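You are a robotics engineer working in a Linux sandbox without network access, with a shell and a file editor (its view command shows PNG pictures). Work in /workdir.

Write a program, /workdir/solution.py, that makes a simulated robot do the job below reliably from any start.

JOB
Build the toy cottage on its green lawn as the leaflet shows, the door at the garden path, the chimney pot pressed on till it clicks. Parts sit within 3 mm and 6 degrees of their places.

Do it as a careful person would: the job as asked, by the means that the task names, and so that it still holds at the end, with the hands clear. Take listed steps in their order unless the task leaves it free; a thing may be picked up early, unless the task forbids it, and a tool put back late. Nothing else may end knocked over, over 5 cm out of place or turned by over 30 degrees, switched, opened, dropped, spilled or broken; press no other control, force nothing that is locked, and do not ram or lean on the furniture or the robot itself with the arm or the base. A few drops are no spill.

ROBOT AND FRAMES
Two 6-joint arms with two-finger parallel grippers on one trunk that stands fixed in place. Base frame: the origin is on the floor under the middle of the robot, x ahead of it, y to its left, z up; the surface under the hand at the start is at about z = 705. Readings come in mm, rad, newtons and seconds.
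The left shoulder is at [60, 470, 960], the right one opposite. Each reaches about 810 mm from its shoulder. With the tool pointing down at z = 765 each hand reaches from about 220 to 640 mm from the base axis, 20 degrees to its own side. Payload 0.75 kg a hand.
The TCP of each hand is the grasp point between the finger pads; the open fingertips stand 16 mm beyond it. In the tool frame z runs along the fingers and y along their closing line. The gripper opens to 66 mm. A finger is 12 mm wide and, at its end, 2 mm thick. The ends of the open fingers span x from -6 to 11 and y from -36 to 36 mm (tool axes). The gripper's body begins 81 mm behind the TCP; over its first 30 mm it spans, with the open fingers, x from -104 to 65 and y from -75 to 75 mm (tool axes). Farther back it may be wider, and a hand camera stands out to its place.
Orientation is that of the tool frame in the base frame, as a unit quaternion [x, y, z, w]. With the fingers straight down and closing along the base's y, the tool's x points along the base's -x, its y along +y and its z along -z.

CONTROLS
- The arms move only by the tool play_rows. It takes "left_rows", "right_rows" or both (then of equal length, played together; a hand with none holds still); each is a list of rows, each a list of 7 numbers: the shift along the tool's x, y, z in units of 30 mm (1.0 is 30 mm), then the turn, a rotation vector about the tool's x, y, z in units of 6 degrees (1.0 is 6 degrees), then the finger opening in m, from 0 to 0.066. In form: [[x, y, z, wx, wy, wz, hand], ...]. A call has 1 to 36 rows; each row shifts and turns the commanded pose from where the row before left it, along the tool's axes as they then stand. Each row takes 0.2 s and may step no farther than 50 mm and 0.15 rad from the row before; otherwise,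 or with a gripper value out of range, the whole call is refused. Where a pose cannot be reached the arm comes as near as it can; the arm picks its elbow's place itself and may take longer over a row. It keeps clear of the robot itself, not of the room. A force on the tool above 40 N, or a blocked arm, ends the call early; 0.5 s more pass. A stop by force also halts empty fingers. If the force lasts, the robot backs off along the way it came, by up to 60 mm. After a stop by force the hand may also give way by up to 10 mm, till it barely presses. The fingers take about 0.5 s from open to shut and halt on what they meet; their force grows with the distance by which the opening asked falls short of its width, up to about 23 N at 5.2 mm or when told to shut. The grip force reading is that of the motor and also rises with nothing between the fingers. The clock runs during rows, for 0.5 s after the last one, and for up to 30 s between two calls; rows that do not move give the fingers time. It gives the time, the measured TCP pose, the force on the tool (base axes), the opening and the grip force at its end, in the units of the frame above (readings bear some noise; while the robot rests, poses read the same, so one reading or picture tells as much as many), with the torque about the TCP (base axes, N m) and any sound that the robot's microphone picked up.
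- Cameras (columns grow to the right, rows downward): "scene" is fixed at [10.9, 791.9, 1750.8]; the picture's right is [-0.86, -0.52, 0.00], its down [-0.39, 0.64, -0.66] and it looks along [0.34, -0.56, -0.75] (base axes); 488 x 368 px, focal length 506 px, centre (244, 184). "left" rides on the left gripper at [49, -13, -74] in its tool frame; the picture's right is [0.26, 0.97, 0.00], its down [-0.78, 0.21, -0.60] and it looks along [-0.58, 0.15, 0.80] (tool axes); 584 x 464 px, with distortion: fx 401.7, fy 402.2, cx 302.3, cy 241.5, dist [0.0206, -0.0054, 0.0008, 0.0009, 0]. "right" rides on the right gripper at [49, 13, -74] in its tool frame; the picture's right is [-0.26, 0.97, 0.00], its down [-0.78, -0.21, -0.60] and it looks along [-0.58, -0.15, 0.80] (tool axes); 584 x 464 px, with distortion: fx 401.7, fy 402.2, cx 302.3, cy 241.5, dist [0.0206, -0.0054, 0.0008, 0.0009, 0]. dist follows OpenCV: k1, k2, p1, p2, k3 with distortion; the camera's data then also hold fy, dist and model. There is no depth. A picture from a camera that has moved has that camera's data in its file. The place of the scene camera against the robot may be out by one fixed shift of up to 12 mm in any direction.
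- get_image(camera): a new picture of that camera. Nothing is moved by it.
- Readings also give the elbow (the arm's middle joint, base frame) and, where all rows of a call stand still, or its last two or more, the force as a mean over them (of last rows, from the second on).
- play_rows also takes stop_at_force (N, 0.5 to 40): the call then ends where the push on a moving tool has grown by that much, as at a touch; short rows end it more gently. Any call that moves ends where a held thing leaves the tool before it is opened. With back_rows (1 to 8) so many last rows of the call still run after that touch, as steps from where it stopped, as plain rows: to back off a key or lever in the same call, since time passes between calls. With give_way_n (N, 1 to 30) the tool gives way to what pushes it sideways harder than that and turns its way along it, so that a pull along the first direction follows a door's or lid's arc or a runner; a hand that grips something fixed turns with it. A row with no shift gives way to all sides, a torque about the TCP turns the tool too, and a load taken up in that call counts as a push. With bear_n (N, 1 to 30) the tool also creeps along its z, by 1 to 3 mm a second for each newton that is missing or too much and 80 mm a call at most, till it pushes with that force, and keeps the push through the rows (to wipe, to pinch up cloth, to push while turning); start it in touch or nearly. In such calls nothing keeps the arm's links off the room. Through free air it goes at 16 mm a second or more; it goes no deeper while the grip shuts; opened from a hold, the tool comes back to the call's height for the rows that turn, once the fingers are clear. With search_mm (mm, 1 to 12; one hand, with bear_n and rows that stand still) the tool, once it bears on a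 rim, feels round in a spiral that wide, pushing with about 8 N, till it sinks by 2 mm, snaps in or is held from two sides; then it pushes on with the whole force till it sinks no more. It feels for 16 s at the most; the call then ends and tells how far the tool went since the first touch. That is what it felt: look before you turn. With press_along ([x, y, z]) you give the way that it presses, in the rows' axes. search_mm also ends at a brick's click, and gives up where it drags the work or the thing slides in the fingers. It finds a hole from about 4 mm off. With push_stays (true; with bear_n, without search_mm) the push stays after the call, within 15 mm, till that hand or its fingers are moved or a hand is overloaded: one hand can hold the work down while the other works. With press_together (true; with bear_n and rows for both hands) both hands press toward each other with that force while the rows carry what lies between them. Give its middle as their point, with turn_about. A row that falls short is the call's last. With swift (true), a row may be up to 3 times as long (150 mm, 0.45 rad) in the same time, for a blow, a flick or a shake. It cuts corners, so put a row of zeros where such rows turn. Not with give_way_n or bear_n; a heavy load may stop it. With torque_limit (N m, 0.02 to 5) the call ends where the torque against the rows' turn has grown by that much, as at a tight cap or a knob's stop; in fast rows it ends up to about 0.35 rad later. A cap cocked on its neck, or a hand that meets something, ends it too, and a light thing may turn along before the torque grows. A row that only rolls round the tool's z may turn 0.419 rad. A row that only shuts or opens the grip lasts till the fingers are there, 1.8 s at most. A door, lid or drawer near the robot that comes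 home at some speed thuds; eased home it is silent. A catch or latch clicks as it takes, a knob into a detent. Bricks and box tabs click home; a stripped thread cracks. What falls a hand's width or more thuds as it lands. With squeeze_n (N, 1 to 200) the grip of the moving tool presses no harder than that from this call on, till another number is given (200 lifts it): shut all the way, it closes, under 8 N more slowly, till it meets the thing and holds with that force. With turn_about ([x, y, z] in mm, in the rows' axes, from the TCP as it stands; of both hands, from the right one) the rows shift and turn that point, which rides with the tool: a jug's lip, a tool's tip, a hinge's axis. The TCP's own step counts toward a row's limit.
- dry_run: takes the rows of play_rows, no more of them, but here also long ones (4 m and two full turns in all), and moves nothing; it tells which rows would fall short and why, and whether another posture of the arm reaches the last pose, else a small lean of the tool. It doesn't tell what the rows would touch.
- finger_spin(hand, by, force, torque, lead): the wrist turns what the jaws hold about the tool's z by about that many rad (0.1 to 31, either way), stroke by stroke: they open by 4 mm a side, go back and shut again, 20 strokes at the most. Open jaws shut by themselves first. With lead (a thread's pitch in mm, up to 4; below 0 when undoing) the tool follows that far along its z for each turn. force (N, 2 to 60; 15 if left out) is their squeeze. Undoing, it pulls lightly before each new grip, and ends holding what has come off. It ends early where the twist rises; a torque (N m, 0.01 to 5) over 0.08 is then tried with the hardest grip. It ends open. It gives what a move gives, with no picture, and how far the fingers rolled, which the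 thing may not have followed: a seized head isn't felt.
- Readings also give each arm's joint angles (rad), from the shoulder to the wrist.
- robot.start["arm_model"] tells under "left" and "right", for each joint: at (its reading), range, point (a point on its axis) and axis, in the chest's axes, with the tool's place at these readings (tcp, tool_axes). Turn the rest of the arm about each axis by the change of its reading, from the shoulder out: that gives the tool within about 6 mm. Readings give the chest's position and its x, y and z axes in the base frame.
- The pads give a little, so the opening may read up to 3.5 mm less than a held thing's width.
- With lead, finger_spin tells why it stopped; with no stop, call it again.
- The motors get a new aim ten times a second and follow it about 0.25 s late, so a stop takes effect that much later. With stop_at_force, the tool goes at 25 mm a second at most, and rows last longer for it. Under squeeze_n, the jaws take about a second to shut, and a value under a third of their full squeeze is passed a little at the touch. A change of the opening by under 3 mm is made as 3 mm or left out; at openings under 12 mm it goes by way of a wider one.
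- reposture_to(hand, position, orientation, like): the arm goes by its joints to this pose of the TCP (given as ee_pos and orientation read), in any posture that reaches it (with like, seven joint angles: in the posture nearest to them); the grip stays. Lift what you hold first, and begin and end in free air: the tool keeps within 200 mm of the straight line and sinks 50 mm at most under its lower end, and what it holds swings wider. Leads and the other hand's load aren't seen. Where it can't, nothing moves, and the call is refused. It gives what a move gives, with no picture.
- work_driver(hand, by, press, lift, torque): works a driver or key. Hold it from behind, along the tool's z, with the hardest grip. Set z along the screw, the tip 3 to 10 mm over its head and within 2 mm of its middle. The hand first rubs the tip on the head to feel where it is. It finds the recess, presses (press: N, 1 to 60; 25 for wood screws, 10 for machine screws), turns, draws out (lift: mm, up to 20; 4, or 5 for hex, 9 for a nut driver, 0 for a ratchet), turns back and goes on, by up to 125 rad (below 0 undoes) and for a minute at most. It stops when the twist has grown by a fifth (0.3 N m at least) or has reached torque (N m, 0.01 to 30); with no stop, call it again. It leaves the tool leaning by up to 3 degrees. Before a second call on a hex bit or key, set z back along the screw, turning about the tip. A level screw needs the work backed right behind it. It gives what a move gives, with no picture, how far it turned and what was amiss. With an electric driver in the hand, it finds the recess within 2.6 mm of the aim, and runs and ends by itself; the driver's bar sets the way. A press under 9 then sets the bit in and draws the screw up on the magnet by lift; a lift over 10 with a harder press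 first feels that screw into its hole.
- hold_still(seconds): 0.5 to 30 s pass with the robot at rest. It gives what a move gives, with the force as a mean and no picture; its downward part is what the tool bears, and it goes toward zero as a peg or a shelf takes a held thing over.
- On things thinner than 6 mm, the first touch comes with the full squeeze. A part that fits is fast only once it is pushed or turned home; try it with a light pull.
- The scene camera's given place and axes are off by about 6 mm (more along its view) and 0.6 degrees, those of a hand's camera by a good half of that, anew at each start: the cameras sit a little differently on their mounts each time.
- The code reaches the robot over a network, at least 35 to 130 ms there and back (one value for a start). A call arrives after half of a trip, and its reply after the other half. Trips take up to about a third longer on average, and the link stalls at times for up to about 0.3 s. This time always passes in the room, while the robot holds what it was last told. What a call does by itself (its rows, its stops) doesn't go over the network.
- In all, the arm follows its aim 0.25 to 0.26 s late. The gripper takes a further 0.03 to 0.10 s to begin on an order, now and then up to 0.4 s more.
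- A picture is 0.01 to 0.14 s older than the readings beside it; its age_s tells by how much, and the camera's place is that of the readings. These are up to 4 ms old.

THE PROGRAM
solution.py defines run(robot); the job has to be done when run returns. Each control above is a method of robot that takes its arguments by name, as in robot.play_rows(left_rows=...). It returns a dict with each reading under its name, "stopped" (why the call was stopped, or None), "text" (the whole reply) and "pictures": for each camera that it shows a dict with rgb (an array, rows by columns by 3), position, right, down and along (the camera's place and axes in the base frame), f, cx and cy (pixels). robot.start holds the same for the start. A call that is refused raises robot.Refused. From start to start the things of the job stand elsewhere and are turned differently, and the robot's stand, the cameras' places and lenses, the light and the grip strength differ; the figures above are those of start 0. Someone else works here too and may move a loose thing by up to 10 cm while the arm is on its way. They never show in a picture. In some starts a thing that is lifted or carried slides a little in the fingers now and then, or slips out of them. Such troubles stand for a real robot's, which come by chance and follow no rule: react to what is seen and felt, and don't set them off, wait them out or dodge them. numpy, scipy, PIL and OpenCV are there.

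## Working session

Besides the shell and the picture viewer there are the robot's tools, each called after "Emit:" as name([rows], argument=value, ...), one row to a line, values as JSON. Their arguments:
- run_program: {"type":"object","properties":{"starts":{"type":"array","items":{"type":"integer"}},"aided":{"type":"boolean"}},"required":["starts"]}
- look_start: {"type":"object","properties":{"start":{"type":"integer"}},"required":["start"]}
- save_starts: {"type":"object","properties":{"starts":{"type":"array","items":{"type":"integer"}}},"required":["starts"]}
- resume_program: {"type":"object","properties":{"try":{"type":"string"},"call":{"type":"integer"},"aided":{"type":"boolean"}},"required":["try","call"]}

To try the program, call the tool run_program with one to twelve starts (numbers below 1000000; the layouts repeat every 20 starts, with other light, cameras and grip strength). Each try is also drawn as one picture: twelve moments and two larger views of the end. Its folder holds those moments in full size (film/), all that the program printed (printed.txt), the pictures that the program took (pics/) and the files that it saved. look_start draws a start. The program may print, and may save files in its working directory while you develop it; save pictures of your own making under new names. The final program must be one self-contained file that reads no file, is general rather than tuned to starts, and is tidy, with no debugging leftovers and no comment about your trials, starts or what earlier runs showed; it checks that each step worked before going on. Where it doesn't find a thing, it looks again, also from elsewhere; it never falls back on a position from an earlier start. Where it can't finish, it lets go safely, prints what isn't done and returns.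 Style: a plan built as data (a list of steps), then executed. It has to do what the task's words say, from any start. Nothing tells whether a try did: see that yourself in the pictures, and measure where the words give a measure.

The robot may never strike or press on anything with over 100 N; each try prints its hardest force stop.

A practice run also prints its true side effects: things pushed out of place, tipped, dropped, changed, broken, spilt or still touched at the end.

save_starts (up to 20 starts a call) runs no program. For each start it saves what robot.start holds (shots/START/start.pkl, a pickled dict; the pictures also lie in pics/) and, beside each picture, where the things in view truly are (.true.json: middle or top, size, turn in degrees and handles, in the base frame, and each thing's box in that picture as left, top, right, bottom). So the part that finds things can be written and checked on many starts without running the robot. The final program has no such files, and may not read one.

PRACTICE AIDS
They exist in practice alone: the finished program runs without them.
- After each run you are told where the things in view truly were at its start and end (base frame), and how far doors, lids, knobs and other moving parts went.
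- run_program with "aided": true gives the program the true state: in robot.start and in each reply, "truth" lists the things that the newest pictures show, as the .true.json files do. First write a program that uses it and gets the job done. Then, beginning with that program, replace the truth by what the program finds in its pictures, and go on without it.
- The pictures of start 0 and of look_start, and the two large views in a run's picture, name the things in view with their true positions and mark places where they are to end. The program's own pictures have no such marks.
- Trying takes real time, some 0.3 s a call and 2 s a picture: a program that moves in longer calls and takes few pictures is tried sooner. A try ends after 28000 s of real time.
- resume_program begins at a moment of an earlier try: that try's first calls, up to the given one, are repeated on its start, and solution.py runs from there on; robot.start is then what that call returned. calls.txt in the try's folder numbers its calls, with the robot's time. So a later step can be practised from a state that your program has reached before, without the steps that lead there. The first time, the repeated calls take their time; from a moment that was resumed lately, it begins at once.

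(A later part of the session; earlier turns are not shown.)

```bash
cd /workdir && cat src/h_job.py | head -330
```

```text
# ---------------------------------------------------------------- finding things

class Lost(Trouble):
    """A thing is not where it was believed to be."""

    WORDS = "is not where it was"

    def __init__(self, thing):
        super().__init__(f"the {thing.name} {self.WORDS}")
        self.thing = thing


class PoorHold(Lost):
    """A part has slipped in or from the fingers, or can't get to its seat the way that it is held."""

    WORDS = "is not held as it has to be"


class Scout:
    """Knows the things of the job, and finds and checks them with the hands' cameras."""

    def __init__(self, rig):
        self.rig, self.world = rig, rig.world
        world = rig.world
        self.lawn = Thing(world, "lawn", lawn_shape(), "green", [(shift(z=22), 1)], 0.3)
        self.rack = Thing(world, "rack", rack_shape(), "yellow", [(np.eye(4), 1)], 0.3)
        self.posts = [make_post(world) for _ in POST_SLOTS]
        self.panels = [make_panel(world, length, colour)
                       for length, colour in ((69, "white"), (99, "yellow"), (99, "blue"), (69, "white"))]
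        self.roof, self.pot = make_roof(world), make_pot(world)
        self.parts = [*self.posts, *self.panels, self.roof, self.pot]
        for post, slot in zip(self.posts, POST_SLOTS):
            post.put(self.rack, slot, spreads(0.6, 0.2, 0.4, 1.5))
        for panel, slot in zip(self.panels, PANEL_SLOTS):
            panel.put(self.rack, slot, spreads(0.8, 0.2, 1.5, 0.7))
        self.views = {arm: world.match(arm.picture, arm.camera, arm.fingers) for arm in rig.arms}

    def look(self, *arms, without=()):
        """Matches the things in a new picture of each arm's camera. What doesn't fit is left out."""
        things = [thing for thing in (self.lawn, *self.parts) if thing.known() and thing not in without]
        self.views = {}
        for arm in arms:
            picture, before = self.rig.shoot(arm), self.world.snapshot()
            self.views[arm] = matches = self.world.match(picture, arm.camera, things + arm.fingers, without)
            fitting = [body for body, match in matches.items() if match.count < 8 or match.share > 0.35]
            if len(fitting) < len(matches):
                self.world.restore(before)
                matches.update(self.world.match(picture, arm.camera, fitting, without) if fitting else {})

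    def confirm(self, thing, play=None, about=np.eye(4)):
        """Whether, by the last look, the thing may be at its place or else is seen within this play of it."""
        family = thing.family()
        match = overall(self.views.values(), family)
        if match.share < 0.65 and play is not None:
            before = self.world.snapshot()
            for arms in itertools.permutations(self.views):
                thing.loosen(play, about)
                wider = overall([self.world.match(arm.picture, arm.camera, family) for arm in arms], family)
                if wider.share > 0.55 and np.prod(wider) > 1.3 * np.prod(match) + 4:
                    note('moved', thing.name, match, wider)
                    return True
                self.world.restore(before)
        return match.count < (8 if thing in self.parts else 25) or match.share > 0.35

    def prefer(self, part, placed, play):
        """Whether the last look suits a held part better at about this other pose. If so, it is put there."""
        before, here = self.world.snapshot(), overall(self.views.values(), [part])
        part.local = inverse(part.parent.placed()) @ placed
        part.loosen(play, inverse(part.local))
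        there = overall([self.world.match(arm.picture, arm.camera, [part]) for arm in self.views], [part])
        note('PREFER', '%.2f/%d' % here, '%.2f/%d' % there, '%.1f' % (surplus(there) - surplus(here)))
        if surplus(there) <= surplus(here):
            self.world.restore(before)
        return surplus(there) > surplus(here)

    def allow_for_pushes(self):
        """Work on the cottage shifts the lawn a little, and its parts within their play."""
        self.lawn.loosen(spreads(0.4, 0.0, 0.0, 0.2))
        for part in self.lawn.family()[1:]:
            part.loosen(spreads(0.2, 0.1, 0.4, 0.3))

    def overlook(self, point, distances):
        """Brings a free hand's camera over the point, as near as it may, and gives that arm."""
        rig, options = self.rig, []
        for arm in [arm for arm in rig.arms if not arm.held]:
            for (rank, distance), lean, roll in itertools.product(enumerate(distances), (0, 15, 30), range(0, 360, 20)):
                away = point - arm.chain.shoulder
                axes = about_z(np.arctan2(away[1], away[0])) @ about_y(np.pi - lean * DEG) @ about_z(roll * DEG)
                tool = pose(point - distance * axes[:, 2], axes) @ inverse(arm.camera.local)
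                effort = rank + lean / 30 + np.linalg.norm(away) / 200
                options += [(cost + effort + 0.1 * np.abs(posture - arm.angles).sum(), arm, posture)
                            for posture, cost in arm.postures(tool)]
        free = (option for option in sorted(options, key=lambda option: option[0])
                if Space(rig, option[1], [rig.other(option[1])], [66]).clearance(option[2]) > 19)
        for _, arm, posture in itertools.islice(free, 3):
            with suppress(NoWay):
                rig.go(arm, [posture], 66)
                return arm
        raise NoWay("no hand gets a view")

    def close_up(self, thing):
        return self.overlook(thing.middle(), 125 + 1.3 * thing.shape.radius + np.array([0, 45, 100, 170]))

    def spot(self, thing, arm):
        """Searches a new picture for the thing, and puts it where it fits best. Tells whether it has."""
        rig, world, family = self.rig, self.world, thing.family()
        self.look(arm, without=family)
        search, figure = Search(world, arm.picture, arm.camera, family), thing.figure()
        finds = [find for rest, turns in thing.rests
                 for find in search.places(figure, thing.colour, shift(z=TABLE) @ rest, turns,
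                                           lambda seed: seed[0] < rig.back)]
        finds = sorted([find for find in finds if find.score > 0.18], key=lambda find: -find.score)
        before, best, tried = world.snapshot(), (1.5, None), []
        for find in [find for find in finds if find.score > 0.65 * finds[0].score]:
            for placed in [find.placed] + thing.look_alikes(find.placed):
                if any(gap(placed, old)[0] < 5 and gap(placed, old)[1] < 0.3 for old in tried):
                    continue
                tried.append(placed)
                thing.put(None, placed, np.zeros(6))
                about = thing.upright()
                thing.loosen(spreads(40, thing.unsure, thing.unsure / 2, 30), about)
                thing.tie(arm.camera, about, placed @ about, spreads(2 + 0.02 * figure.radius, 100, 50, 5))
                match = overall([world.match(arm.picture, arm.camera, family + arm.fingers)], family)
                note('   spot',thing.name,'%.2f'%find.score,np.round(thing.middle()),np.round(thing.placed()[:3,2],2),int(yaw_of(thing.placed())/DEG),'%.2f/%d'%match)
                afloat = (thing.middle() - apply(placed, thing.shape.middle))[2] / max(thing.unsure, 3)
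                best = max(best, (surplus(match) - afloat ** 2 / 2, world.snapshot()), key=lambda option: option[0])
                world.restore(before)
        world.restore(best[1] or before)
        return best[1] is not None

    def find(self, thing, hint, within=np.inf):
        """Looks for the thing from high up, first around the hint, and then from close by."""
        hint, before = np.r_[hint[:2], TABLE], (thing.parent, thing.local)
        lookouts = [point for point in box((300, 450), range(-480, 481, 160), (TABLE,))
                    if np.linalg.norm(point - hint) < within]
        for point in [hint] + sorted(lookouts, key=lambda point: np.linalg.norm(point - hint)):
            with suppress(Trouble):
                if not self.spot(thing, self.overlook(point, (420, 470))):
                    continue
                arm = self.close_up(thing)
                if not self.spot(thing, arm):
                    self.look(arm)
                    if not self.confirm(thing):
                        raise Lost(thing)
                if thing is self.rack:
                    self.rig.back = thing.middle()[0] + 150
                return
            thing.put(*before, spreads(2, 1, 1, 2))
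        raise Trouble(f"the {thing.name} is nowhere to be seen")

    def find_again(self, thing):
        """Finds a thing that has moved, either with what it stands on or by itself."""
        hint = thing.middle()
        if thing.parent:
            with suppress(Trouble):
                self.find(thing.root(), thing.root().middle(), 200)
                self.look(*self.views)
                if self.confirm(thing, spreads(3, 2, 3, 6), thing.upright()):
                    return
        self.find(thing, hint)

    def missing(self):
        """The parts of the cottage that neither the last look nor a closer one shows where they were put."""
        def doubtful(part):
            match = overall(self.views.values(), [part])
            return match.count > 20 and match.share < 0.15

        for part in list(filter(doubtful, self.lawn.family()[1:])):
            note('doubtful', part.name)
            self.look(self.close_up(part))
            if doubtful(part):
                yield part

    def inspect(self):
        """Looks over the finished cottage, and makes sure that all that shows of it is in its place."""
        self.look(self.overlook(self.roof.middle(), (260, 320, 380)))
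        for part in self.missing():
            raise Lost(part)


# ---------------------------------------------------------------- the work

class Builder:
    """Takes parts and puts them in their seats, looking before and after each move."""

    ATTEMPTS = 7
    SLIDE = np.array([1.5, 0.05, 2.0, 0.1 * DEG, 2.5 * DEG, 0.1 * DEG])

    def __init__(self, scout):
        self.scout, self.rig, self.world = scout, scout.rig, scout.world
        self.orders = {}

    def approach(self, part, hold, backed, opening):
        """Brings a hand to the part. The function gives the tool's pose at a distance before its goal."""
        rig, arm = self.rig, hold.arm
        rig.go(arm, hold.postures, opening)
        for distance, loose in ((25, spreads(1.2, 2.0, 1.0, 1.0)), (0, spreads(0.7, 0.8, 0.8, 0.8))):
            self.scout.look(arm)
            if not self.scout.confirm(part, spreads(4, 2, 3, 6), part.upright()):
                raise Lost(part)
            target = backed(part.placed() @ hold.tool, distance)
            rig.glide(arm, target)
            rig.hone(arm, target, np.eye(4), loose, 3)

    def close_on(self, part, hold, backed):
        """Shuts the fingers on the part."""
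        arm = hold.arm
        self.approach(part, hold, backed, part.width + 12)
        self.rig.grip(arm, 0)
        note('gripped', arm.opening, tw(to_twist(inverse(part.placed() @ hold.tool) @ arm.placed())))
        if not part.fills(arm.opening):
            raise Lost(part)
        part.put(arm, inverse(hold.tool), np.array([1, 0.3, 1, 0.5 * DEG, 1.5 * DEG, 0.5 * DEG]), hold.tool)
        arm.held = part

    def check_hold(self, arm, *watchers):
        """Sees how the part lies in the fingers now."""
        part = arm.held
        part.loosen(self.SLIDE, inverse(part.local))
        self.scout.look(arm, *watchers)
        self.scout.confirm(part, 5 * self.SLIDE, inverse(part.local))
        if not part.fills(arm.opening):
            raise PoorHold(part)

    def watch(self, arm):
        """Looks at the held part and the cottage with both cameras."""
        self.check_hold(arm, self.rig.other(arm))
        if not self.scout.confirm(self.scout.lawn, spreads(3, 0.1, 0.05, 2)):
            raise Lost(self.scout.lawn)

    def let_go(self, arm, backed):
        """Opens the fingers and draws them back."""
        part, arm.held = arm.held, None
        self.rig.grip(arm, part.width + 10)
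        self.rig.glide(arm, backed(arm.placed(), 45))

    def fetch(self, part, seat):
        """Gets the part into a hand that can put it in the seat, and gives that delivery."""
        rig = self.rig
        if part.parent not in rig.arms:
            hold = Planner(rig, part, seat()).pickup()
            note('pickup', hold.arm.name, '%.1f' % hold.cost, tw(to_twist(hold.tool)))
            self.close_on(part, hold, above)
            part.origin = part.placed() if part.origin is None else part.origin
            rig.glide(hold.arm, above(hold.arm.placed(), LIFT))
            self.back_off(hold.arm)
            self.check_hold(hold.arm)
        for _ in range(3):
            arm, planner = part.parent, Planner(rig, part, seat())
            put = planner.delivery(arm)
            relay = planner.relay([Hold(0.0, arm, inverse(part.local), None)], 3.0, put.cost if put else np.inf)
            if put and not relay:
                return put
            if not relay:
                break
            note('relay', '%.1f' % relay.cost, tw(to_twist(relay.taker.tool)))
            rig.park(relay.taker.arm)
            rig.go(arm, [relay.meeting])
            self.check_hold(arm)
            self.close_on(part, relay.taker, behind)
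            self.let_go(arm, behind)
            self.back_off(arm)
            self.check_hold(part.parent)
        raise PoorHold(part)

    def post_watch(self, put, base, seat):
        """Sets the free hand where it sees best how the other one brings the part to the seat."""
        rig, arm, watcher, part = self.rig, put.arm, self.rig.other(put.arm), put.arm.held
        space, focus = Space(rig, watcher, openings=[66]), above(seat, part.entry)
        for posture in put.postures:
            space.mind(posture)
        ready = arm.chain.nearest(above(focus, 5) @ inverse(part.local), put.postures[1])
        with arm.imagined(ready):
            known = self.world.insight(arm.picture, arm.camera, [part, base], focus)
        for distances in ((185, 250), (320, 400)):
            with arm.imagined(ready):
                posture = rig.vantage(space, [part, base], focus, known, distances)
            note('vantage', posture)
            if posture is not None:
                with suppress(NoWay):
                    rig.travel(watcher, posture)
                    rig.grip(watcher, 66)
                    return

    def align(self, arm, target, about, loose):
        """Brings a frame on the held part to where the target function says, as both cameras see it."""
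        part = arm.held
        self.rig.glide(arm, above(target(), 8), part.local @ about)
        for attempt in range(5):
            self.watch(arm)
            miss = np.abs(to_twist(inverse(part.placed() @ about) @ target()))
            note('align', attempt, tw(miss))
            if np.linalg.norm(miss[:3]) > 4:
                self.rig.glide(arm, above(target(), 1.5), part.local @ about)
            self.rig.hone(arm, target(), part.local @ about, loose, 4)
            if attempt and (miss < 3 * loose).all():
                return
        raise Trouble(f"the {part.name} can't be lined up")

    def settle(self, arm, target, about, loose, within):
        """Gets a frame on the held part down to within this height over the target.

        While the part stands on an edge, it is swayed, and now and then lifted, lined up and lowered anew.
        """
        rig, frame = self.rig, arm.held.local @ about
        for count in range(12):
            height = (arm.placed() @ frame - target)[2, 3]
            if height < within:
                return
            if count % 4 < 3:
                rig.nudge(arm, pose(2 * around(count)) @ target, frame, loose)
            else:
                rig.hone(arm, above(target, height + 2.5), frame, loose, 4)
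                rig.creep(arm, above(target, height + 1.5), target, frame, loose)
            note('feel', tw(to_twist(inverse(target) @ arm.held.placed() @ about)), arm.force)
        if (arm.placed() @ frame - target)[2, 3] > within:
            raise Trouble(f"the {arm.held.name} is caught")

    def ease(self, arm, stages, about, loose):
        """Leads a frame on the held part through these poses, and makes sure that nothing holds it up."""
        for first, last in zip(stages, stages[1:]):
            self.rig.creep(arm, first, last, arm.held.local @ about, loose)
            note('ease', tw(to_twist(inverse(last) @ arm.held.placed() @ about)), arm.force)
            self.settle(arm, last, about, loose, 3.0)

    def lower(self, arm, target):
        """Lowers the held part along its guides."""
        for _ in range(2):
```

```bash
cd /workdir && sed -n 330,700p src/h_job.py
```

```text
        for _ in range(2):
            self.rig.glide(arm, target, arm.held.local, 6.0)
            note('lower', tw(to_twist(inverse(target) @ arm.held.placed())), arm.force)
            if (arm.held.placed() - target)[2, 3] < 5.0:
                return
        self.settle(arm, target, np.eye(4), spreads(0.5, 1.2, 0.7, 0.5), 5.0)

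    def miss(self, arm, seat):
        return to_twist(inverse(seat()) @ arm.held.placed())

    def check_entry(self, arm, seat, height, aside):
        """Makes sure that the held part has gone in: it is no higher over the seat and no farther aside than this."""
        self.scout.allow_for_pushes()
        self.watch(arm)
        miss = self.miss(arm, seat)
        note('entered', tw(miss))
        if miss[2] > height or np.linalg.norm(miss[:2]) > aside:
            raise Trouble(f"the {arm.held.name} has not gone in")

    def plant(self, arm, seat):
        """Lowers a post into its socket in a soft grip, which lets the socket's bevel lead it."""
        entry = arm.held.entry
        self.align(arm, lambda: above(seat(), entry + 3), np.eye(4), spreads(0.6, 1.5, 0.6, 0.7))
        self.rig.grip(arm, 0, 2.5)
        self.ease(arm, [above(seat(), entry + 2), above(seat(), entry - 7)], np.eye(4), spreads(0.4, 1.2, 0.7, 0.7))
        self.check_entry(arm, seat, entry - 3.5, 6)
        self.lower(arm, above(seat(), -1))
        self.watch(arm)
        if self.scout.prefer(arm.held, above(arm.held.placed(), entry - self.miss(arm, seat)[2]), 1.5 * self.SLIDE):
            raise Trouble("the post stands beside its socket, and has slid up in the fingers")

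    def slide_in(self, arm, seat):
        """Leads a panel into the grooves, one lower corner before the other, and down."""
        panel = arm.held
        half = panel.shape.high[0]

        def gate():
            tops = apply(inverse(seat()), self.post_tops())
            one, other = (tops[np.linalg.norm(tops[:, :2] - (way * half, 0), axis=1).argmin()] for way in (1, -1))
            return seat() @ shift(*(one + other) / 2) @ spin(z=(one - other)[1] / (one - other)[0])

        def corner(way, inward, height, rise):
            return gate() @ shift(way * (half - inward), 0, height) @ spin(y=way * rise / (2 * half))

        way = max((1, -1), key=lambda way: arm.chain.stretch(
            corner(way, 2, 3, 7) @ shift(-way * half) @ inverse(panel.local)))
        about, loose = shift(way * half), np.array([0.8, 0.4, 1.2, 0.8 * DEG, 0.7 * DEG, 0.4 * DEG])
        self.align(arm, lambda: corner(way, 2, 3, 7), about, 1.3 * loose)
        stages = ((2, 2, 7), (2, -4.5, 7), (-1, -4.5, 7), (-1, -6, 1.5), (0, -10, 0))
        self.ease(arm, [corner(way, *stage) for stage in stages], about, loose)
        self.check_entry(arm, seat, panel.entry - 6, 5)
        for height in (55, 30, 10, -1):
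            self.lower(arm, above(seat(), height))

    def post_tops(self):
        return np.array([apply(post.placed(), (0, 0, POST_HEIGHT)) for post in self.scout.posts])

    def sink(self, arm, seat):
        """Lowers the roof straight onto the posts, however they lean."""
        entry = arm.held.entry

        def over(height):
            tops = apply(inverse(seat()), self.post_tops())[:, :2]
            holes = np.sign(tops) * SOCKET
            yaw = (holes[:, 0] * tops[:, 1] - holes[:, 1] * tops[:, 0]).sum() / (holes ** 2).sum()
            return seat() @ shift(*tops.mean(0), height) @ spin(z=yaw)

        self.align(arm, lambda: over(entry + 3.5), np.eye(4), spreads(0.6, 1.5, 0.6, 0.5))
        self.ease(arm, [over(entry + 2.5), over(entry - 4), seat()], np.eye(4), spreads(0.4, 1.2, 0.6, 0.4))
        self.check_entry(arm, seat, entry - 4.7, 4)

    def cap(self, arm, seat):
        """Sets the pot on the chimney's peg, feeling round for it, and pushes it on as far as the fingers hold it."""
        rig, pot = self.rig, arm.held
        loose = spreads(0.3, 1.0, 1.2, 8)
        self.align(arm, lambda: above(seat(), pot.entry + 2.5), np.eye(4), 1.3 * loose)
        rig.heard = ""
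        self.ease(arm, [above(seat(), pot.entry + 1.5), above(seat(), pot.entry - 5.5)], np.eye(4), loose)
        self.check_entry(arm, seat, pot.entry - 2, 3)
        self.ease(arm, [above(seat(), pot.entry - 5.5), seat()], np.eye(4), loose)
        self.press(arm, 3)
        self.centre(arm)

    def centre(self, arm):
        """Leads the roof, which the pressing shifts within its play, by the pot back over the middle of the lawn."""
        pot, lawn = arm.held, self.scout.lawn.placed()
        on_lawn = inverse(lawn) @ pot.placed()
        arm.drift[:] = 0
        self.rig.hone(arm, lawn @ shift(*-on_lawn[:2, 3]) @ on_lawn, pot.local, spreads(0.5, 1.0, 1.2, 8), 5)

    def press(self, arm, give):
        """Pushes down ever harder, at last with a slight sway, till the pot clicks or the tool has sunk this far."""
        rig, eased, height, push = self.rig, arm.aim, arm.placed()[2, 3], 0.0
        for k in range(24):
            if "snap" in rig.heard or arm.placed()[2, 3] < height - give:
                break
            push += 3 * (arm.force[2] < 27)
            rig.bear(arm, eased, 4 * (arm.force[2] > 20) * around(k) - push * UP)
            note('bear', '%.1f' % (arm.placed()[2, 3] - height), arm.force, rig.heard)
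        rig.play(arm, [eased], 1)

    def press_home(self):
        """Presses the pot on with the fingertips, one on each side of its axis, unless it has clicked already."""
        rig, pot = self.rig, self.scout.pot
        touches = [grasp((0, 0, pot.shape.high[2] + 2), 0, tilt, 0, edge=np.sign(tilt)) for tilt in range(-48, 49, 12)]
        for _ in range(4):
            if "snap" in rig.heard:
                return
            with suppress(Trouble):
                planner = Planner(rig, pot, pot.placed())
                hold = cheapest(planner.roomy(hold) for arm in rig.arms for touch in touches
                                for hold in planner.deliveries(arm, touch))
                if hold:
                    note('touch', hold.arm.name, tw(to_twist(hold.tool)))
                    self.approach(pot, hold, above, 7)
                    self.press(hold.arm, 6)
            for arm in rig.arms:
                self.withdraw(arm)
        if "snap" not in rig.heard:
            raise Trouble("the pot has not clicked")

    def attempt(self, part, base, local, insert):
        """Takes the part from wherever it is, puts it in its seat, which lies so on the base, and checks it."""
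        rig, scout = self.rig, self.scout
        put = self.fetch(part, lambda: base.placed() @ local)
        arm, watcher = put.arm, rig.other(put.arm)
        local = local @ put.tool @ part.local
        note('put', arm.name, '%.1f' % put.cost, tw(to_twist(put.tool)))

        def seat():
            return base.placed() @ local

        rig.go(arm, put.postures)
        self.post_watch(put, base, seat())
        self.watch(arm)
        insert(arm, seat)
        part.put(base, local, spreads(0.6, 2.0, 0.7, 1.2))
        self.let_go(arm, above)
        scout.allow_for_pushes()
        scout.look(watcher, arm)
        if not self.seated(part, local):
            part.loosen(spreads(1, 2, 1.5, 1.5))
            scout.look(scout.close_up(part))
            if not self.seated(part, local):
                raise Lost(part)
        part.tie(base, np.eye(4), seat(), spreads(0.5, 0.2, 0.8, 1.5))

    def seated(self, part, local):
        """Whether the last look shows the part in its seat."""
        seen = self.scout.confirm(part, spreads(3, 8, 4, 4))
        miss = to_twist(inverse(local) @ part.local)
        note('SEATED', part.name, seen, tw(miss), tw(part.doubt(part.parent)))
        return seen and np.linalg.norm(np.r_[miss[:2], max(miss[2], 0)]) < 2.4 and np.linalg.norm(miss[3:5]) < 4 * DEG

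    def withdraw(self, arm):
        """Gets a hand clear after trouble: it lifts what it holds, or else opens and backs away."""
        rig, part = self.rig, arm.held
        if arm.aim is None:
            rig.relax(arm)
        if part:
            rig.grip(arm, 0)
            if arm.opening < 1.0:
                arm.held = None
                part.put(None, NOWHERE @ part.placed(), np.zeros(6))
            else:
                part.loosen(2 * self.SLIDE, inverse(part.local))
        elif arm.asked == 0:
            rig.grip(arm, min(arm.opening + 12, 66))
        self.back_off(arm)

    def back_off(self, arm):
        """Draws the hand straight up or back till it and its load are in free air."""
        rig, space = self.rig, Space(self.rig, arm)
        for _ in range(5):
            if space.clearance(arm.true_angles()) > 10:
                break
            ways = [backed(arm.placed(), 30) for backed in ((above,) if arm.held else (above, behind))]
            rig.glide(arm, max(ways, key=lambda tool: space.clearance(arm.chain.nearest(tool, arm.true_angles()))))

    def fit(self, part, base, seats, insert):
        """Puts the part in the farthest free seat. After trouble it finds what has moved, and tries again."""
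        free = [seat for seat in seats if all(gap(seat, other.local)[0] > 10 for other in base.family()[1:])]
        local = max(free, key=lambda seat: np.linalg.norm((base.placed() @ seat)[:3, 3] - part.middle()))
        self.orders[part], trouble = (base, seats, insert), None
        for _ in range(self.ATTEMPTS):
            try:
                if trouble:
                    self.recover(part, trouble)
                self.attempt(part, base, local, insert)
                break
            except Trouble as new:
                print(f"{part.name}: {new}")
                note('TROUBLE', new)
                trouble = new
        else:
            raise trouble
        for other in self.scout.missing():
            self.scout.find(other, other.middle())
            self.fit(other, *self.orders[other])

    def recover(self, part, trouble):
        """Gets the hands clear, sets down what is poorly held, and finds what is lost."""
        for arm in sorted(self.rig.arms, key=lambda arm: arm.held is not None):
            self.withdraw(arm)
            if arm.held and isinstance(trouble, PoorHold):
                self.put_aside(arm)
        if isinstance(trouble, NoWay):
            self.park_both()
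        self.scout.allow_for_pushes()
        if isinstance(trouble, Lost) and trouble.thing.root() not in self.rig.arms:
            if part.parent in self.rig.arms:
                self.rig.park(part.parent)
            self.scout.find_again(trouble.thing)
        if not part.known():
            self.scout.find(part, part.middle())
        elif part in self.scout.posts and part.parent is None and part.lying():
            part.put(None, part.end_for_end(part.placed()), spreads(1.5, 1.5, 2, 2))

    def carry_off(self, arm):
        """Carries the held part over a free spot, and gives its pose there. All but posts go back where they lay."""
        rig, part = self.rig, arm.held
        still = Space(rig, arm).still
        spots = box(rig.back - np.arange(60, 250, 30), range(-450, 451, 30), (TABLE,))
        spots = sorted(spots, key=lambda spot: np.linalg.norm(spot - part.middle()))
        places = (pose(spot, about_z(yaw * DEG)) for spot in spots for yaw in range(0, 360, 60))
        free = (placed for placed in places
                if all(shape.distance(part.shape, back @ placed, 16) > 15 for shape, back, _ in still))
        for placed in itertools.chain([] if part in self.scout.posts else [part.origin], free):
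            put = Planner(rig, part, above(placed, 3)).delivery(arm)
            if put:
                with suppress(NoWay):
                    rig.go(arm, put.postures)
                    return placed @ put.tool @ part.local
        raise Trouble(f"there is no place to set the {part.name} down")

    def put_aside(self, arm):
        """Sets the held part down and lets it go."""
        placed = self.carry_off(arm)
        try:
            self.rig.glide(arm, above(placed, 22), arm.held.local)
            self.scout.look(arm)
            self.rig.hone(arm, above(placed, 14), arm.held.local, spreads(0.5, 2.0, 0.7, 0.7))
            self.lower(arm, above(placed, -1))
        except Trouble:
            self.rig.relax(arm)
        arm.held.hang_on(None)
        self.let_go(arm, above)

    def stand_down(self):
        """Leaves both hands empty and clear of the work."""
        for arm in self.rig.arms:
            with suppress(Trouble):
                self.withdraw(arm)
                if arm.held:
                    self.put_aside(arm)
        self.park_both()

    def park_both(self):
        """Takes both hands to their sides. Each gets a second turn, in case the other one was in its way."""
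        for arm in 2 * self.rig.arms:
            with suppress(Trouble):
                self.rig.park(arm)


def overall(views, bodies):
    """How well these bodies fit in these pictures, all taken together."""
    matches = [view[body] for view in views for body in bodies if body in view]
    count = sum(match.count for match in matches)
    return Match(sum(map(np.prod, matches)) / max(count, 1e-6), count)


def surplus(match):
    """By how many the points of an outline that fit exceed half of them."""
    return match.count * (match.share - 0.5)


def around(count):
    """Level directions, one for each count, that soon cover the whole circle."""
    return about_z(2.4 * count)[:, 0]


def above(frame, height):
    return shift(z=height) @ frame


def behind(tool, distance):
    return tool @ shift(z=-distance)
```

```bash
cd /workdir && diff old/src_g/g_parts.py src/g_parts.py; diff old/src_g/h_job.py src/h_job.py; cat src/i_plan.py; cat src/g_z_planner.py; cat ed.py; grep -n surplus src/*.py
```

```text
42,43c42,43
<     def look_alikes(self, placed):
<         """The poses in which the thing would look much as in this one: end for end, if it is small."""
---
>     def reversed(self, placed):
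>         """The other way round that the thing could be, if it lies on its side in this pose. Else None."""
45,46c45
<         small_and_lying = self.shape.radius < 30 and abs(placed[2, 2]) < 0.5
<         return [middle @ spin(z=np.pi) @ inverse(middle) @ placed] if small_and_lying else []
---
>         return middle @ spin(z=np.pi) @ inverse(middle) @ placed if abs(placed[2, 2]) < 0.5 else None
66a67,77
>     def prefer(self, part, placed, play):
>         """Whether the last look suits a held part better at about this other pose. If so, it is put there."""
>         before, here = self.world.snapshot(), overall(self.views.values(), [part])
>         part.local = inverse(part.parent.placed()) @ placed
>         part.loosen(play, inverse(part.local))
>         there = overall([self.world.match(arm.picture, arm.camera, [part]) for arm in self.views], [part])
>         note('PREFER', '%.2f/%d' % here, '%.2f/%d' % there, '%.1f' % (surplus(there) - surplus(here)))
>         if surplus(there) <= surplus(here):
>             self.world.restore(before)
>         return surplus(there) > surplus(here)
> 
117,118c128
<                 best = max(best, (match.count * (match.share - 0.5) - afloat ** 2 / 2, world.snapshot()),
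<                            key=lambda option: option[0])
---
>                 best = max(best, (surplus(match) - afloat ** 2 / 2, world.snapshot()), key=lambda option: option[0])
326a337,339
>     def miss(self, arm, seat):
>         return to_twist(inverse(seat()) @ arm.held.placed())
> 
331c344
<         miss = to_twist(inverse(seat()) @ arm.held.placed())
---
>         miss = self.miss(arm, seat)
343a357,359
>         self.watch(arm)
>         if self.scout.prefer(arm.held, above(arm.held.placed(), entry - self.miss(arm, seat)[2]), 1.5 * self.SLIDE):
>             raise Trouble("the post stands beside its socket, and has slid up in the fingers")
383c399
<         self.check_entry(arm, seat, entry - 3.5, 4)
---
>         self.check_entry(arm, seat, entry - 4.7, 4)
394a411,418
>         self.centre(arm)
> 
>     def centre(self, arm):
>         """Leads the roof, which the pressing shifts within its play, by the pot back over the middle of the lawn."""
>         pot, lawn = arm.held, self.scout.lawn.placed()
>         on_lawn = inverse(lawn) @ pot.placed()
>         arm.drift[:] = 0
>         self.rig.hone(arm, lawn @ shift(*-on_lawn[:2, 3]) @ on_lawn, pot.local, spreads(0.5, 1.0, 1.2, 8), 5)
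511a536,537
>         if isinstance(trouble, NoWay):
>             self.park_both()
518a545,546
>         elif part in self.scout.posts and part.parent is None and part.lying():
>             part.put(None, part.end_for_end(part.placed()), spreads(1.5, 1.5, 2, 2))
557c585,589
<         for arm in self.rig.arms:
---
>         self.park_both()
> 
>     def park_both(self):
>         """Takes both hands to their sides. Each gets a second turn, in case the other one was in its way."""
>         for arm in 2 * self.rig.arms:
566a599,603
> 
> 
> def surplus(match):
>     """By how many the points of an outline that fit exceed half of them."""
>     return match.count * (match.share - 0.5)


# ---------------------------------------------------------------- the plan

Step = namedtuple("Step", "words action arguments")


def make_plan(scout, builder):
    """The steps of the leaflet. The lawn's y points away from the garden path."""
    lawn, roof, pot = scout.lawn, scout.roof, scout.pot
    one_side, door, back, other_side = scout.panels
    sockets = [shift(*SOCKET * corner, -SOCKET_DEPTH) for corner in CORNERS]
    sides = [shift(way * SOCKET[0]) @ spin(z=np.pi / 2) for way in (1, -1)]
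    left, ahead, right = ((400, y) for y in (320, 0, -320))
    return [
        Step("find the rack", scout.find, (scout.rack, left)),
        Step("find the roof", scout.find, (roof, right)),
        Step("find the lawn", scout.find, (lawn, ahead)),
        *[Step(f"stand post {number} in a socket", builder.fit, (post, lawn, sockets, builder.plant))
          for number, post in enumerate(scout.posts, 1)],
        Step("slide in the back wall", builder.fit, (back, lawn, [shift(y=SOCKET[1])], builder.slide_in)),
        Step("slide in one side wall", builder.fit, (one_side, lawn, sides, builder.slide_in)),
        Step("slide in the other side wall", builder.fit, (other_side, lawn, sides, builder.slide_in)),
        Step("slide in the door at the path", builder.fit, (door, lawn, [shift(y=-SOCKET[1])], builder.slide_in)),
        Step("set the roof on", builder.fit, (roof, lawn, [shift(z=PANEL_HEIGHT)], builder.sink)),
        Step("find the chimney pot", scout.find, (pot, right)),
        Step("set the pot on the chimney", builder.fit, (pot, roof, [shift(z=CHIMNEY_HEIGHT)], builder.cap)),
        Step("press the pot on till it clicks", builder.press_home, ()),
        Step("check the cottage", scout.inspect, ()),
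    ]


def run(robot):
    scout = Scout(Rig(robot))
    builder = Builder(scout)
    plan = make_plan(scout, builder)
    for number, step in enumerate(plan):
        note('=====', step.words)
        try:
            step.action(*step.arguments)
        except Exception as trouble:
            note('EXC', __import__('traceback').format_exc())
            print(f"Gave up: {trouble}.")
            print("Not done:", "; ".join(left.words for left in plan[number:]))
            note('GAVE UP', trouble)
            break
    else:
        print("The cottage is built.")
    builder.stand_down()


# ---------------------------------------------------------------- choosing how to carry a part

Hold = namedtuple("Hold", "cost arm tool postures")
Relay = namedtuple("Relay", "cost giver meeting taker")
LIFT = 50.0


def cheapest(options):
    return min(filter(None, options), key=lambda option: option.cost, default=None)


class Planner:
    """Chooses the hands and the grasps that get a part to its seat. A hold's tool is a pose on the part."""

    def __init__(self, rig, part, seat):
        self.rig, self.part, self.seat = rig, part, seat
        self.rooms = {}

    def holds(self, arm, placed, tool, height, care=1.0):
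        """The ways to come straight down from that height with this grasp, whatever may be in the way."""
        result = []
        for twin in self.part.twins:
            for bottom, bottom_cost in arm.postures(placed @ twin @ tool, care):
                result += [Hold((bottom_cost + top_cost) / 2, arm, twin @ tool, np.linspace(top, bottom, 3))
                           for top, top_cost in arm.postures(shift(z=height) @ placed @ twin @ tool, care)
                           if np.abs(top - bottom).max() < 1.0]
        return result

    def pickups(self, arm, grasp):
        height = LIFT + max(0.0, self.part.shape.high[2] - 15 - grasp.tool[2, 3])
        return [hold._replace(cost=0.6 * hold.cost + 0.3 * grasp.cost)
                for hold in self.holds(arm, self.part.placed(), grasp.tool, height)]

    def deliveries(self, arm, grasp):
        return [hold._replace(cost=hold.cost + 0.7 * grasp.cost)
                for hold in self.holds(arm, self.seat, grasp.tool, self.part.hover)]

    def roomy(self, hold, least=0.5):
        """The hold, at a higher cost if the hand has little room; None if it has less than the least."""
        key = hold.postures.tobytes()
        if key not in self.rooms:
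            openings = self.part.width - 1, self.part.width + 12
            space = Space(self.rig, hold.arm, [self.rig.other(hold.arm), self.part], openings)
            self.rooms[key] = space.clearance(hold.postures[2])
            if self.rooms[key] > least:
                self.rooms[key] = min(self.rooms[key], *map(space.clearance, hold.postures[:2]))
        room = self.rooms[key]
        return hold._replace(cost=hold.cost + max(0.0, 1 - room / 4)) if room > least else None

    def delivery(self, arm):
        """The best way to the seat with the part as the arm holds it, which may use up some of the planned room."""
        holds = [hold._replace(cost=hold.cost + 0.05 * np.abs(hold.postures[0] - arm.angles).sum())
                 for hold in self.holds(arm, self.seat, inverse(self.part.local), self.part.hover, 0.5)]
        return cheapest(self.roomy(hold, -1.0) for hold in holds)

    def pickup(self):
        """The best hold by which to take the part, to be seated by the same hand or else by the other one."""
        pairs, takes = [], []
        for arm, grasp in itertools.product(self.rig.arms, self.part.grasps):
            pickups = self.pickups(arm, grasp)
            takes += pickups
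            pairs += [(take.cost + put.cost + 0.05 * np.abs(put.postures[0] - take.postures[0]).sum(), take, put)
                      for put in (self.deliveries(arm, grasp) if pickups else ()) for take in pickups]
        best = Hold(np.inf, None, None, None)
        for cost, take, put in sorted(pairs, key=lambda pair: pair[0]):
            if cost < best.cost and self.roomy(take) and self.roomy(put):
                cost += self.roomy(take).cost - take.cost + self.roomy(put).cost - put.cost
                best = cheapest([best, take._replace(cost=cost)])
        relay = self.relay(takes, 7.0, best.cost)
        if relay:
            return relay.giver._replace(cost=relay.cost)
        if best.arm is None:
            raise Trouble(f"no hand reaches both the {self.part.name} and its place")
        return best

    def relay(self, takes, margin, limit):
        """The best way to hand the part over from one of these holds, if it costs less than the limit."""
        takes = [take._replace(cost=take.cost + self.part.handover) for take in takes
                 if take.cost + self.part.handover < limit]
        puts = {arm: [put for grasp in self.part.grasps for put in self.deliveries(arm, grasp)]
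                for arm in {self.rig.other(take.arm) for take in takes}}
        pairs = [(take.cost + put.cost, take, put, twin @ put.tool) for take in takes
                 for put in puts[self.rig.other(take.arm)] if take.cost + put.cost < limit
                 for twin in self.part.twins if take.tool[:3, 2] @ twin[:3, :3] @ put.tool[:3, 2] < 0.45]
        relays = []
        for cost, take, put, tool in sorted(pairs, key=lambda pair: pair[0]):
            if len(relays) < 6 and self.side_by_side(take, tool, margin) and self.roomy(put) \
                    and (take.arm.held or self.roomy(take)):
                relay = self.meeting(take, tool)
                relays.append(relay and relay._replace(cost=cost + relay.cost))
        return cheapest(relay for relay in relays if relay and relay.cost < limit)

    def side_by_side(self, take, tool, margin):
        """Whether the other hand has room on the part at this tool pose."""
        pieces, between = take.arm.pieces(self.part.width + 12), inverse(take.tool) @ tool
        return np.linalg.norm(between[:3, 3]) > 12 and all(
            one.distance(other, inverse(local) @ between @ other_local, 30) > margin + spare + other_spare
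            for (one, local, spare), (other, other_local, other_spare) in itertools.product(pieces[::-1], repeat=2))

    def meeting(self, take, tool):
        """The best place for two hands to hold the part at once, between the shoulders."""
        giver, taker = take.arm, self.rig.other(take.arm)
        along = unit(take.tool[:3, 2] + tool[:3, 2])
        across = unit(tool[:3, 2] - take.tool[:3, 2]) * np.sign(giver.chain.shoulder[1])
        middle = pose((take.tool[:3, 3] + tool[:3, 3]) / 2, np.column_stack([np.cross(across, along), across, along]))
        relays = []
        for x, y, roll, pitch in itertools.product((320, 380), (-50, 0, 50), (-20, 0, 20), (0, 20, 40)):
            placed = shift(x, y, 960) @ spin(x=roll * DEG) @ DOWNWARD @ spin(y=-pitch * DEG) @ inverse(middle)
            relays += [Relay((giver_cost + taker_cost) / 2, take, giving, Hold(0.0, taker, tool, [taking]))
                       for giving, giver_cost in giver.postures(placed @ take.tool)
                       for taking, taker_cost in taker.postures(placed @ tool @ shift(z=-LIFT))]
        return cheapest(relays)
import glob
def sub(a,b):
    hits=[f for f in glob.glob('/workdir/src/*.py') if a in open(f).read()]
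    assert len(hits)==1 and open(hits[0]).read().count(a)==1,(hits,a)
    s=open(hits[0]).read(); open(hits[0],'w').write(s.replace(a,b))
src/e_arm.py:198:        forward, back = surplus = np.clip(self.aim - self.angles - self.lags(self.angles), -0.01, 0.01)
src/e_arm.py:201:        surplus = surplus * (went_forward, went_back)
src/e_arm.py:202:        self.learnt += 0.1 * surplus
src/e_arm.py:203:        self.drift += 0.35 * surplus.sum(0)
src/h_job.py:73:        note('PREFER', '%.2f/%d' % here, '%.2f/%d' % there, '%.1f' % (surplus(there) - surplus(here)))
src/h_job.py:74:        if surplus(there) <= surplus(here):
src/h_job.py:76:        return surplus(there) > surplus(here)
src/h_job.py:128:                best = max(best, (surplus(match) - afloat ** 2 / 2, world.snapshot()), key=lambda option: option[0])
src/h_job.py:601:def surplus(match):
```

```bash
cd /workdir && cat src/c_world.py; cat src/d_shapes.py
```

```text
# ---------------------------------------------------------------- what is known of the room

Outline = namedtuple("Outline", "pixels normals inner outer weights blur per_twist owners")
Match = namedtuple("Match", "share count")


def spreads(across, upward, tilt, yaw):
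    """The uncertainty of a pose, from mm and degrees."""
    return np.array([across, across, upward, tilt * DEG, tilt * DEG, yaw * DEG])


class Body:
    """A rigid thing whose pose on its parent is known with some uncertainty."""

    def __init__(self, world, name, parent, local, spread, shape=None):
        self.world, self.name, self.parent, self.local, self.shape = world, name, parent, local, shape
        self.slot = world.add(self, spread)

    def root(self):
        return self if self.parent is None else self.parent.root()

    def placed(self):
        return self.local if self.parent is None else self.parent.placed() @ self.local

    def response(self):
        """The twist of the body, in the base frame, for each unit of error in the world's state."""
        result = np.zeros((6, len(self.world.covariance))) if self.parent is None else self.parent.response()
        result[:, self.slot] += adjoint(self.placed())
        return result

    def correct(self, error):
        self.local = self.local @ from_twist(error)

    def loosen(self, spread, about=np.eye(4)):
        """Allows for the body having moved by about that much, in the given frame on it."""
        moved = adjoint(about) * spread
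        self.world.covariance[self.slot, self.slot] += moved @ moved.T

    def put(self, parent, local, spread, about=np.eye(4)):
        """Replaces what is known of the body."""
        self.parent, self.local = parent, local
        self.world.covariance[self.slot] = 0
        self.world.covariance[:, self.slot] = 0
        self.loosen(spread, about)

    def hang_on(self, parent):
        """Lets the body ride on another one from now on, where it is."""
        placed = self.placed()
        change = np.eye(len(self.world.covariance))
        change[self.slot] = adjoint(inverse(placed)) @ (self.response() - (parent.response() if parent else 0))
        self.world.covariance = change @ self.world.covariance @ change.T
        self.parent, self.local = parent, inverse(parent.placed()) @ placed if parent else placed

    def tie(self, other, about, target, spread):
        """Takes in that a frame on the body lies at the target, a pose that rides on the other body."""
        back = inverse(self.placed() @ about)
        response = self.response() - (other.response() if other else 0)
        self.world.measure(adjoint(back) @ response, to_twist(back @ target), spread)


class World:
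    """A Kalman filter over all bodies, corrected by the outlines that pictures show."""

    POINT_SPACING = 5.0
    POINTS_ALIKE = 8.0

    def __init__(self):
        self.bodies = []
        self.covariance = np.zeros((0, 0))
        self.random = np.random.default_rng(0)

    def add(self, body, spread):
        size = len(self.covariance)
        slot = slice(size, size + len(spread))
        self.covariance = np.pad(self.covariance, (0, len(spread)))
        self.covariance[slot, slot] = np.diag(np.square(spread))
        self.bodies.append(body)
        return slot

    def snapshot(self):
        return [(body.parent, body.local) for body in self.bodies], self.covariance.copy()

    def restore(self, snapshot):
        for body, (parent, local) in zip(self.bodies, snapshot[0]):
            body.parent, body.local = parent, local
        self.covariance = snapshot[1].copy()

    def correct(self, error):
        for body in self.bodies:
            body.correct(error[body.slot])

    def measure(self, response, residual, spread):
        """Takes in a linear measurement of the state's error."""
        cross = self.covariance @ response.T
        gain = cross @ np.linalg.inv(response @ cross + np.diag(np.square(spread)))
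        self.correct(gain @ residual)
        self.covariance = self.covariance - gain @ cross.T

    def cast(self, origin, rays, without=()):
        far, colour = np.full(len(rays), np.inf), np.zeros(len(rays), int)
        for body in self.bodies:
            if body.shape and body not in without:
                back = inverse(body.placed())
                its_far, its_colour = body.shape.cast(apply(back, origin), rays @ back[:3, :3].T)
                colour = np.where(its_far < far, its_colour, colour)
                far = np.minimum(far, its_far)
        return far, colour

    def outline(self, picture, camera, bodies, without=()):
        """The points of the bodies' outlines at which the picture should show a change of colour."""
        view = camera.placed()
        eye, axes = view[:3, 3], view[:3, :3]
        pieces = []
        for number, body in enumerate(bodies):
            placed = body.placed()
            points, normals, colours, weights = body.shape.outline(apply(inverse(placed), eye),
                                                                   self.POINT_SPACING / picture.focal[0])
            pieces.append(((apply(placed, points) - eye) @ axes, normals @ placed[:3, :3].T @ axes, colours,
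                           weights, np.full(len(points), number)))
        points, normals, inner, weights, owners = map(np.concatenate, zip(*pieces))
        pixels, normals = picture.project(points), unit(normals[:, :2])
        keep = np.flatnonzero((points[:, 2] > 15) & picture.holds(pixels))
        sides = np.vstack([pixels[keep] + side * normals[keep] for side in (-0.02, -2.0, 2.5)])
        far, colour = (a.reshape(3, -1) for a in self.cast(eye, picture.rays(sides) @ axes.T, without))
        distance = np.linalg.norm(points[keep], axis=1)
        seen = ((far[0] > distance - 1.5) & (colour[0] == inner[keep]) & (colour[1] == inner[keep])
                & (colour[2] != inner[keep]) & (far[2] > distance - 10))
        keep, outer = keep[seen], colour[2][seen]
        points, normals, owners = points[keep], normals[keep], owners[keep]
        depth = points[:, 2:]
        pull = normals * picture.focal / depth
        pull = np.hstack([pull, -(pull * points[:, :2]).sum(1, keepdims=True) / depth]) @ axes.T
        per_twist = np.hstack([pull, np.cross(points @ axes.T + eye, pull)])
        blur = np.hypot(0.45, 0.15 * picture.focal[0] / depth[:, 0])
        return Outline(pixels[keep], normals, inner[keep], outer, weights[keep], blur, per_twist, owners)

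    def response(self, outline, camera, bodies):
        """How many pixels each point of the outline moves for each unit of error in the state."""
        result, of_camera = np.zeros((len(outline.owners), len(self.covariance))), camera.response()
        for number, body in enumerate(bodies):
            own = outline.owners == number
            result[own] = outline.per_twist[own] @ (body.response() - of_camera)
        return result

    def insight(self, picture, camera, bodies, frame):
        """For each body, the information on its twist in this frame that a picture would give."""
        outline = self.outline(picture, camera, bodies)
        sharpness = np.sqrt(outline.weights / self.POINTS_ALIKE) / outline.blur
        rows = outline.per_twist @ adjoint(frame) * sharpness[:, None]
        return np.array([rows[outline.owners == k].T @ rows[outline.owners == k] for k in range(len(bodies))])

    def match(self, picture, camera, bodies, without=()):
        """Corrects the state by a picture, and tells for each body how well its outline fits."""
        before = self.snapshot()
        values, vectors = np.linalg.eigh(self.covariance)
        root = vectors * np.sqrt(np.maximum(values, 0))
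        state = np.zeros(len(root))
        for reach in (1.0, 0.25, 0.0):
            outline = self.outline(picture, camera, bodies, without)
            if len(outline.pixels) < 8:
                self.restore(before)
                return {body: Match(0.0, 0.0) for body in bodies}
            response = self.response(outline, camera, bodies) @ root
            doubt = reach * np.minimum(np.linalg.norm(response, axis=1), 25)
            offsets, suits = picture.find_edges(outline.pixels, outline.normals, outline.inner, outline.outer,
                                                int(2.5 * np.percentile(doubt, 95)) + 4)
            offsets = offsets + (response @ state)[:, None]
            state, information = self.settle(outline, response, offsets, suits, doubt, state, reach == 1.0)
            self.restore(before)
            self.correct(root @ state)
        self.covariance = root @ np.linalg.solve(np.eye(len(root)) + information, root.T)
        near = np.abs(offsets - (response @ state)[:, None]) < 1.0 + outline.blur[:, None]
        fits = (near & (suits > 0.2)).any(1) * outline.weights
        self.debug = (outline, fits, state)
        counts = [outline.weights[outline.owners == k].sum() for k in range(len(bodies))]
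        return {body: Match(fits[outline.owners == k].sum() / max(counts[k], 1e-6), counts[k])
                for k, body in enumerate(bodies)}

    def settle(self, outline, response, offsets, suits, doubt, state, widely):
        """The whitened state that best lays the outline on the edges found, and the information gained."""
        values, vectors = np.linalg.eigh(response.T @ response)
        basis = vectors[:, values > 0.5]
        reduced = response @ basis
        offsets = offsets - (response @ state - reduced @ (basis.T @ state))[:, None]
        weights = outline.weights / self.POINTS_ALIKE

        def likeness(guess, width):
            return suits * np.exp(-0.5 * ((offsets - (guess @ reduced.T)[..., None]) / width[:, None]) ** 2)

        def score(guess, width):
            return np.log(0.08 + likeness(guess, width).sum(-1)) @ weights - 0.5 * (guess ** 2).sum(-1)

        guesses = [basis.T @ state]
        if widely and np.percentile(doubt, 90) > 2.5:
            draws = self.random.normal(size=(400, basis.shape[1]))
            order = np.argsort(-score(draws, np.hypot(1.0, 0.4 * doubt)) - 0.4 * (draws ** 2).sum(1))
            guesses += list(draws[order[:7]])
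        results = []
        for number, guess in enumerate(guesses):
            for share in (1.0, 0.7, 0.5, 0.35, 0.25, 0.17, 0.1, 0.05, 0.0, 0.0, 0.0)[2 if number else 0:]:
                width = np.hypot(1.6 * outline.blur, share * doubt)
                like = likeness(guess, width)
                like /= 0.08 + like.sum(1, keepdims=True)
                strength = weights * (1.6 / width) ** 2
                information = (reduced.T * (strength * like.sum(1))) @ reduced
                guess = np.linalg.solve(np.eye(len(guess)) + information,
                                        reduced.T @ (strength * (like * offsets).sum(1)))
            results.append((score(guess, width), guess, information))
        _, guess, information = max(results, key=lambda result: result[0])
        return basis @ guess, basis @ information @ basis.T


# ---------------------------------------------------------------- the parts and the hands

SOCKET_DEPTH, POST_HEIGHT, PANEL_HEIGHT, CHIMNEY_HEIGHT, TRAY_FLOOR = 16.0, 99.0, 75.0, 73.3, 6.0
SOCKET = np.array([55.0, 40.0])
POST_SLOTS = [shift(95, y, TRAY_FLOOR) for y in (-78, -26, 26, 78)]
PANEL_SLOTS = [shift(-45, y, TRAY_FLOOR) for y in (-81, -27, 27, 81)]


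def tray_shape(holders=()):
    rims = [box((-150, 150), (way * 122, way * 130), (0, 14)) for way in (1, -1)]
    rims += [box((way * 142, way * 150), (-130, 130), (0, 14)) for way in (1, -1)]
    floor = box((-150, 150), (-130, 130), (0, TRAY_FLOOR))
    return Shape([Solid(points, "wood", 0) for points in (floor, *rims, *holders)])


def rack_shape():
    return tray_shape([box((72, 118), (-106, 106), (TRAY_FLOOR, 22))]
                      + [apply(slot, box((-25, 25), (-9, 9), (0, 13))) for slot in PANEL_SLOTS])


def lawn_shape():
    paint = (0, 0.05)
    daisies = ((72.6, -71.6), (42, -68.1), (-44.1, -71.6), (-76.8, -68.3))
    return Shape([Solid(rounded(95, 85, 12, (-22, 0)), "green", 0.5),
                  Solid(box((-42, 42), (-34, 34), paint), "wood"),
                  Solid(box((-15.5, 15.5), (-84.3, -34), paint), "white")]
                 + [Solid(disc(4.3, paint, x, y, 12), "white") for x, y in daisies])


def post_shape():
    half, groove, core, bevel = 10.0, 3.0, 5.0, 1.8
    bar = np.vstack([box((groove, half), (groove, half), (bevel, POST_HEIGHT - bevel)),
                     box((groove + bevel, half - bevel), (groove + bevel, half - bevel), (0, POST_HEIGHT))])
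    return Shape([Solid(box((-core, core), (-core, core), (0, POST_HEIGHT)), "brown")]
                 + [Solid(bar * (x, y, 1), "brown") for x, y in CORNERS])


def panel_shape(length, colour):
    return Shape([Solid(box((-length / 2, length / 2), (-2.5, 2.5), (0, PANEL_HEIGHT)), colour)])


def roof_shape():
    ends, wide, ridge, eave, thick = (-82.0, 82.0), 64.9, 57.3, 9.6, 4.5
    inward = thick * unit(np.array([0, eave - ridge, -wide]))
    slope = np.vstack([box(ends, (0,), (ridge, ridge - thick)), box(ends, (wide,), (eave,)),
                       box(ends, (wide,), (eave,)) + inward])
    gables = np.vstack([box((-70, 70), (0,), (ridge - thick,)), box((-70, 70), (-58.5, 58.5), (8,))])
    board = box((-78.5, 78.5), (-60.5, 60.5), (0, 8))
    chimney = box((-13.85, 13.85), (-13.85, 13.85), (30, CHIMNEY_HEIGHT))
    peg = np.vstack([disc(2.75, (CHIMNEY_HEIGHT, 80.5), sides=12), disc(1.35, (82,), sides=12)])
    return Shape([Solid(slope, "red"), Solid(slope * (1, -1, 1), "red"), Solid(gables, "white", 0),
                  Solid(board, "wood", 0), Solid(chimney, "white"), Solid(peg, "wood", 0.5)])


def pot_shape():
    body = np.vstack([disc(8.4, (0,)), disc(8.9, (0.5, 20))])
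    rim = np.vstack([disc(9.5, (20, 24)), disc(10, (20.5, 23.5))])
    return Shape([Solid(body, "orange"), Solid(rim, "orange")])


def finger_shape(side):
    root = box((-17.0, 18.8), (4.6, 21.9), (-30,))
    blade = np.vstack([box((-0.5, 9.5), (0, 1.7), (16.1,)), root])
    heel = np.vstack([root + (0, 0, 0.5), box((-24, 28), (7, 28), (-48, -56)), box((-18, 20), (8, 28), (-80,))])
    return Shape([Solid(blade * (1, side, 1), "black"), Solid(heel * (1, side, 1), "black", 0)])


def palm_shape():
    block = [(x, y, z) for x, z in ((-90, -92), (-106, -112), (-66, -137), (-50, -112)) for y in (-23, 23)]
    return Shape([Solid(points, "black", 0) for points in (
        box((-16, 24), (-73, 73), (-78, -105)), block, box((-55, 24), (-22, 22), (-105, -140)),
        box((-28, 28), (-28, 28), (-140, -200)), box((24, 66), (-35, 35), (-66, -111)))])
```

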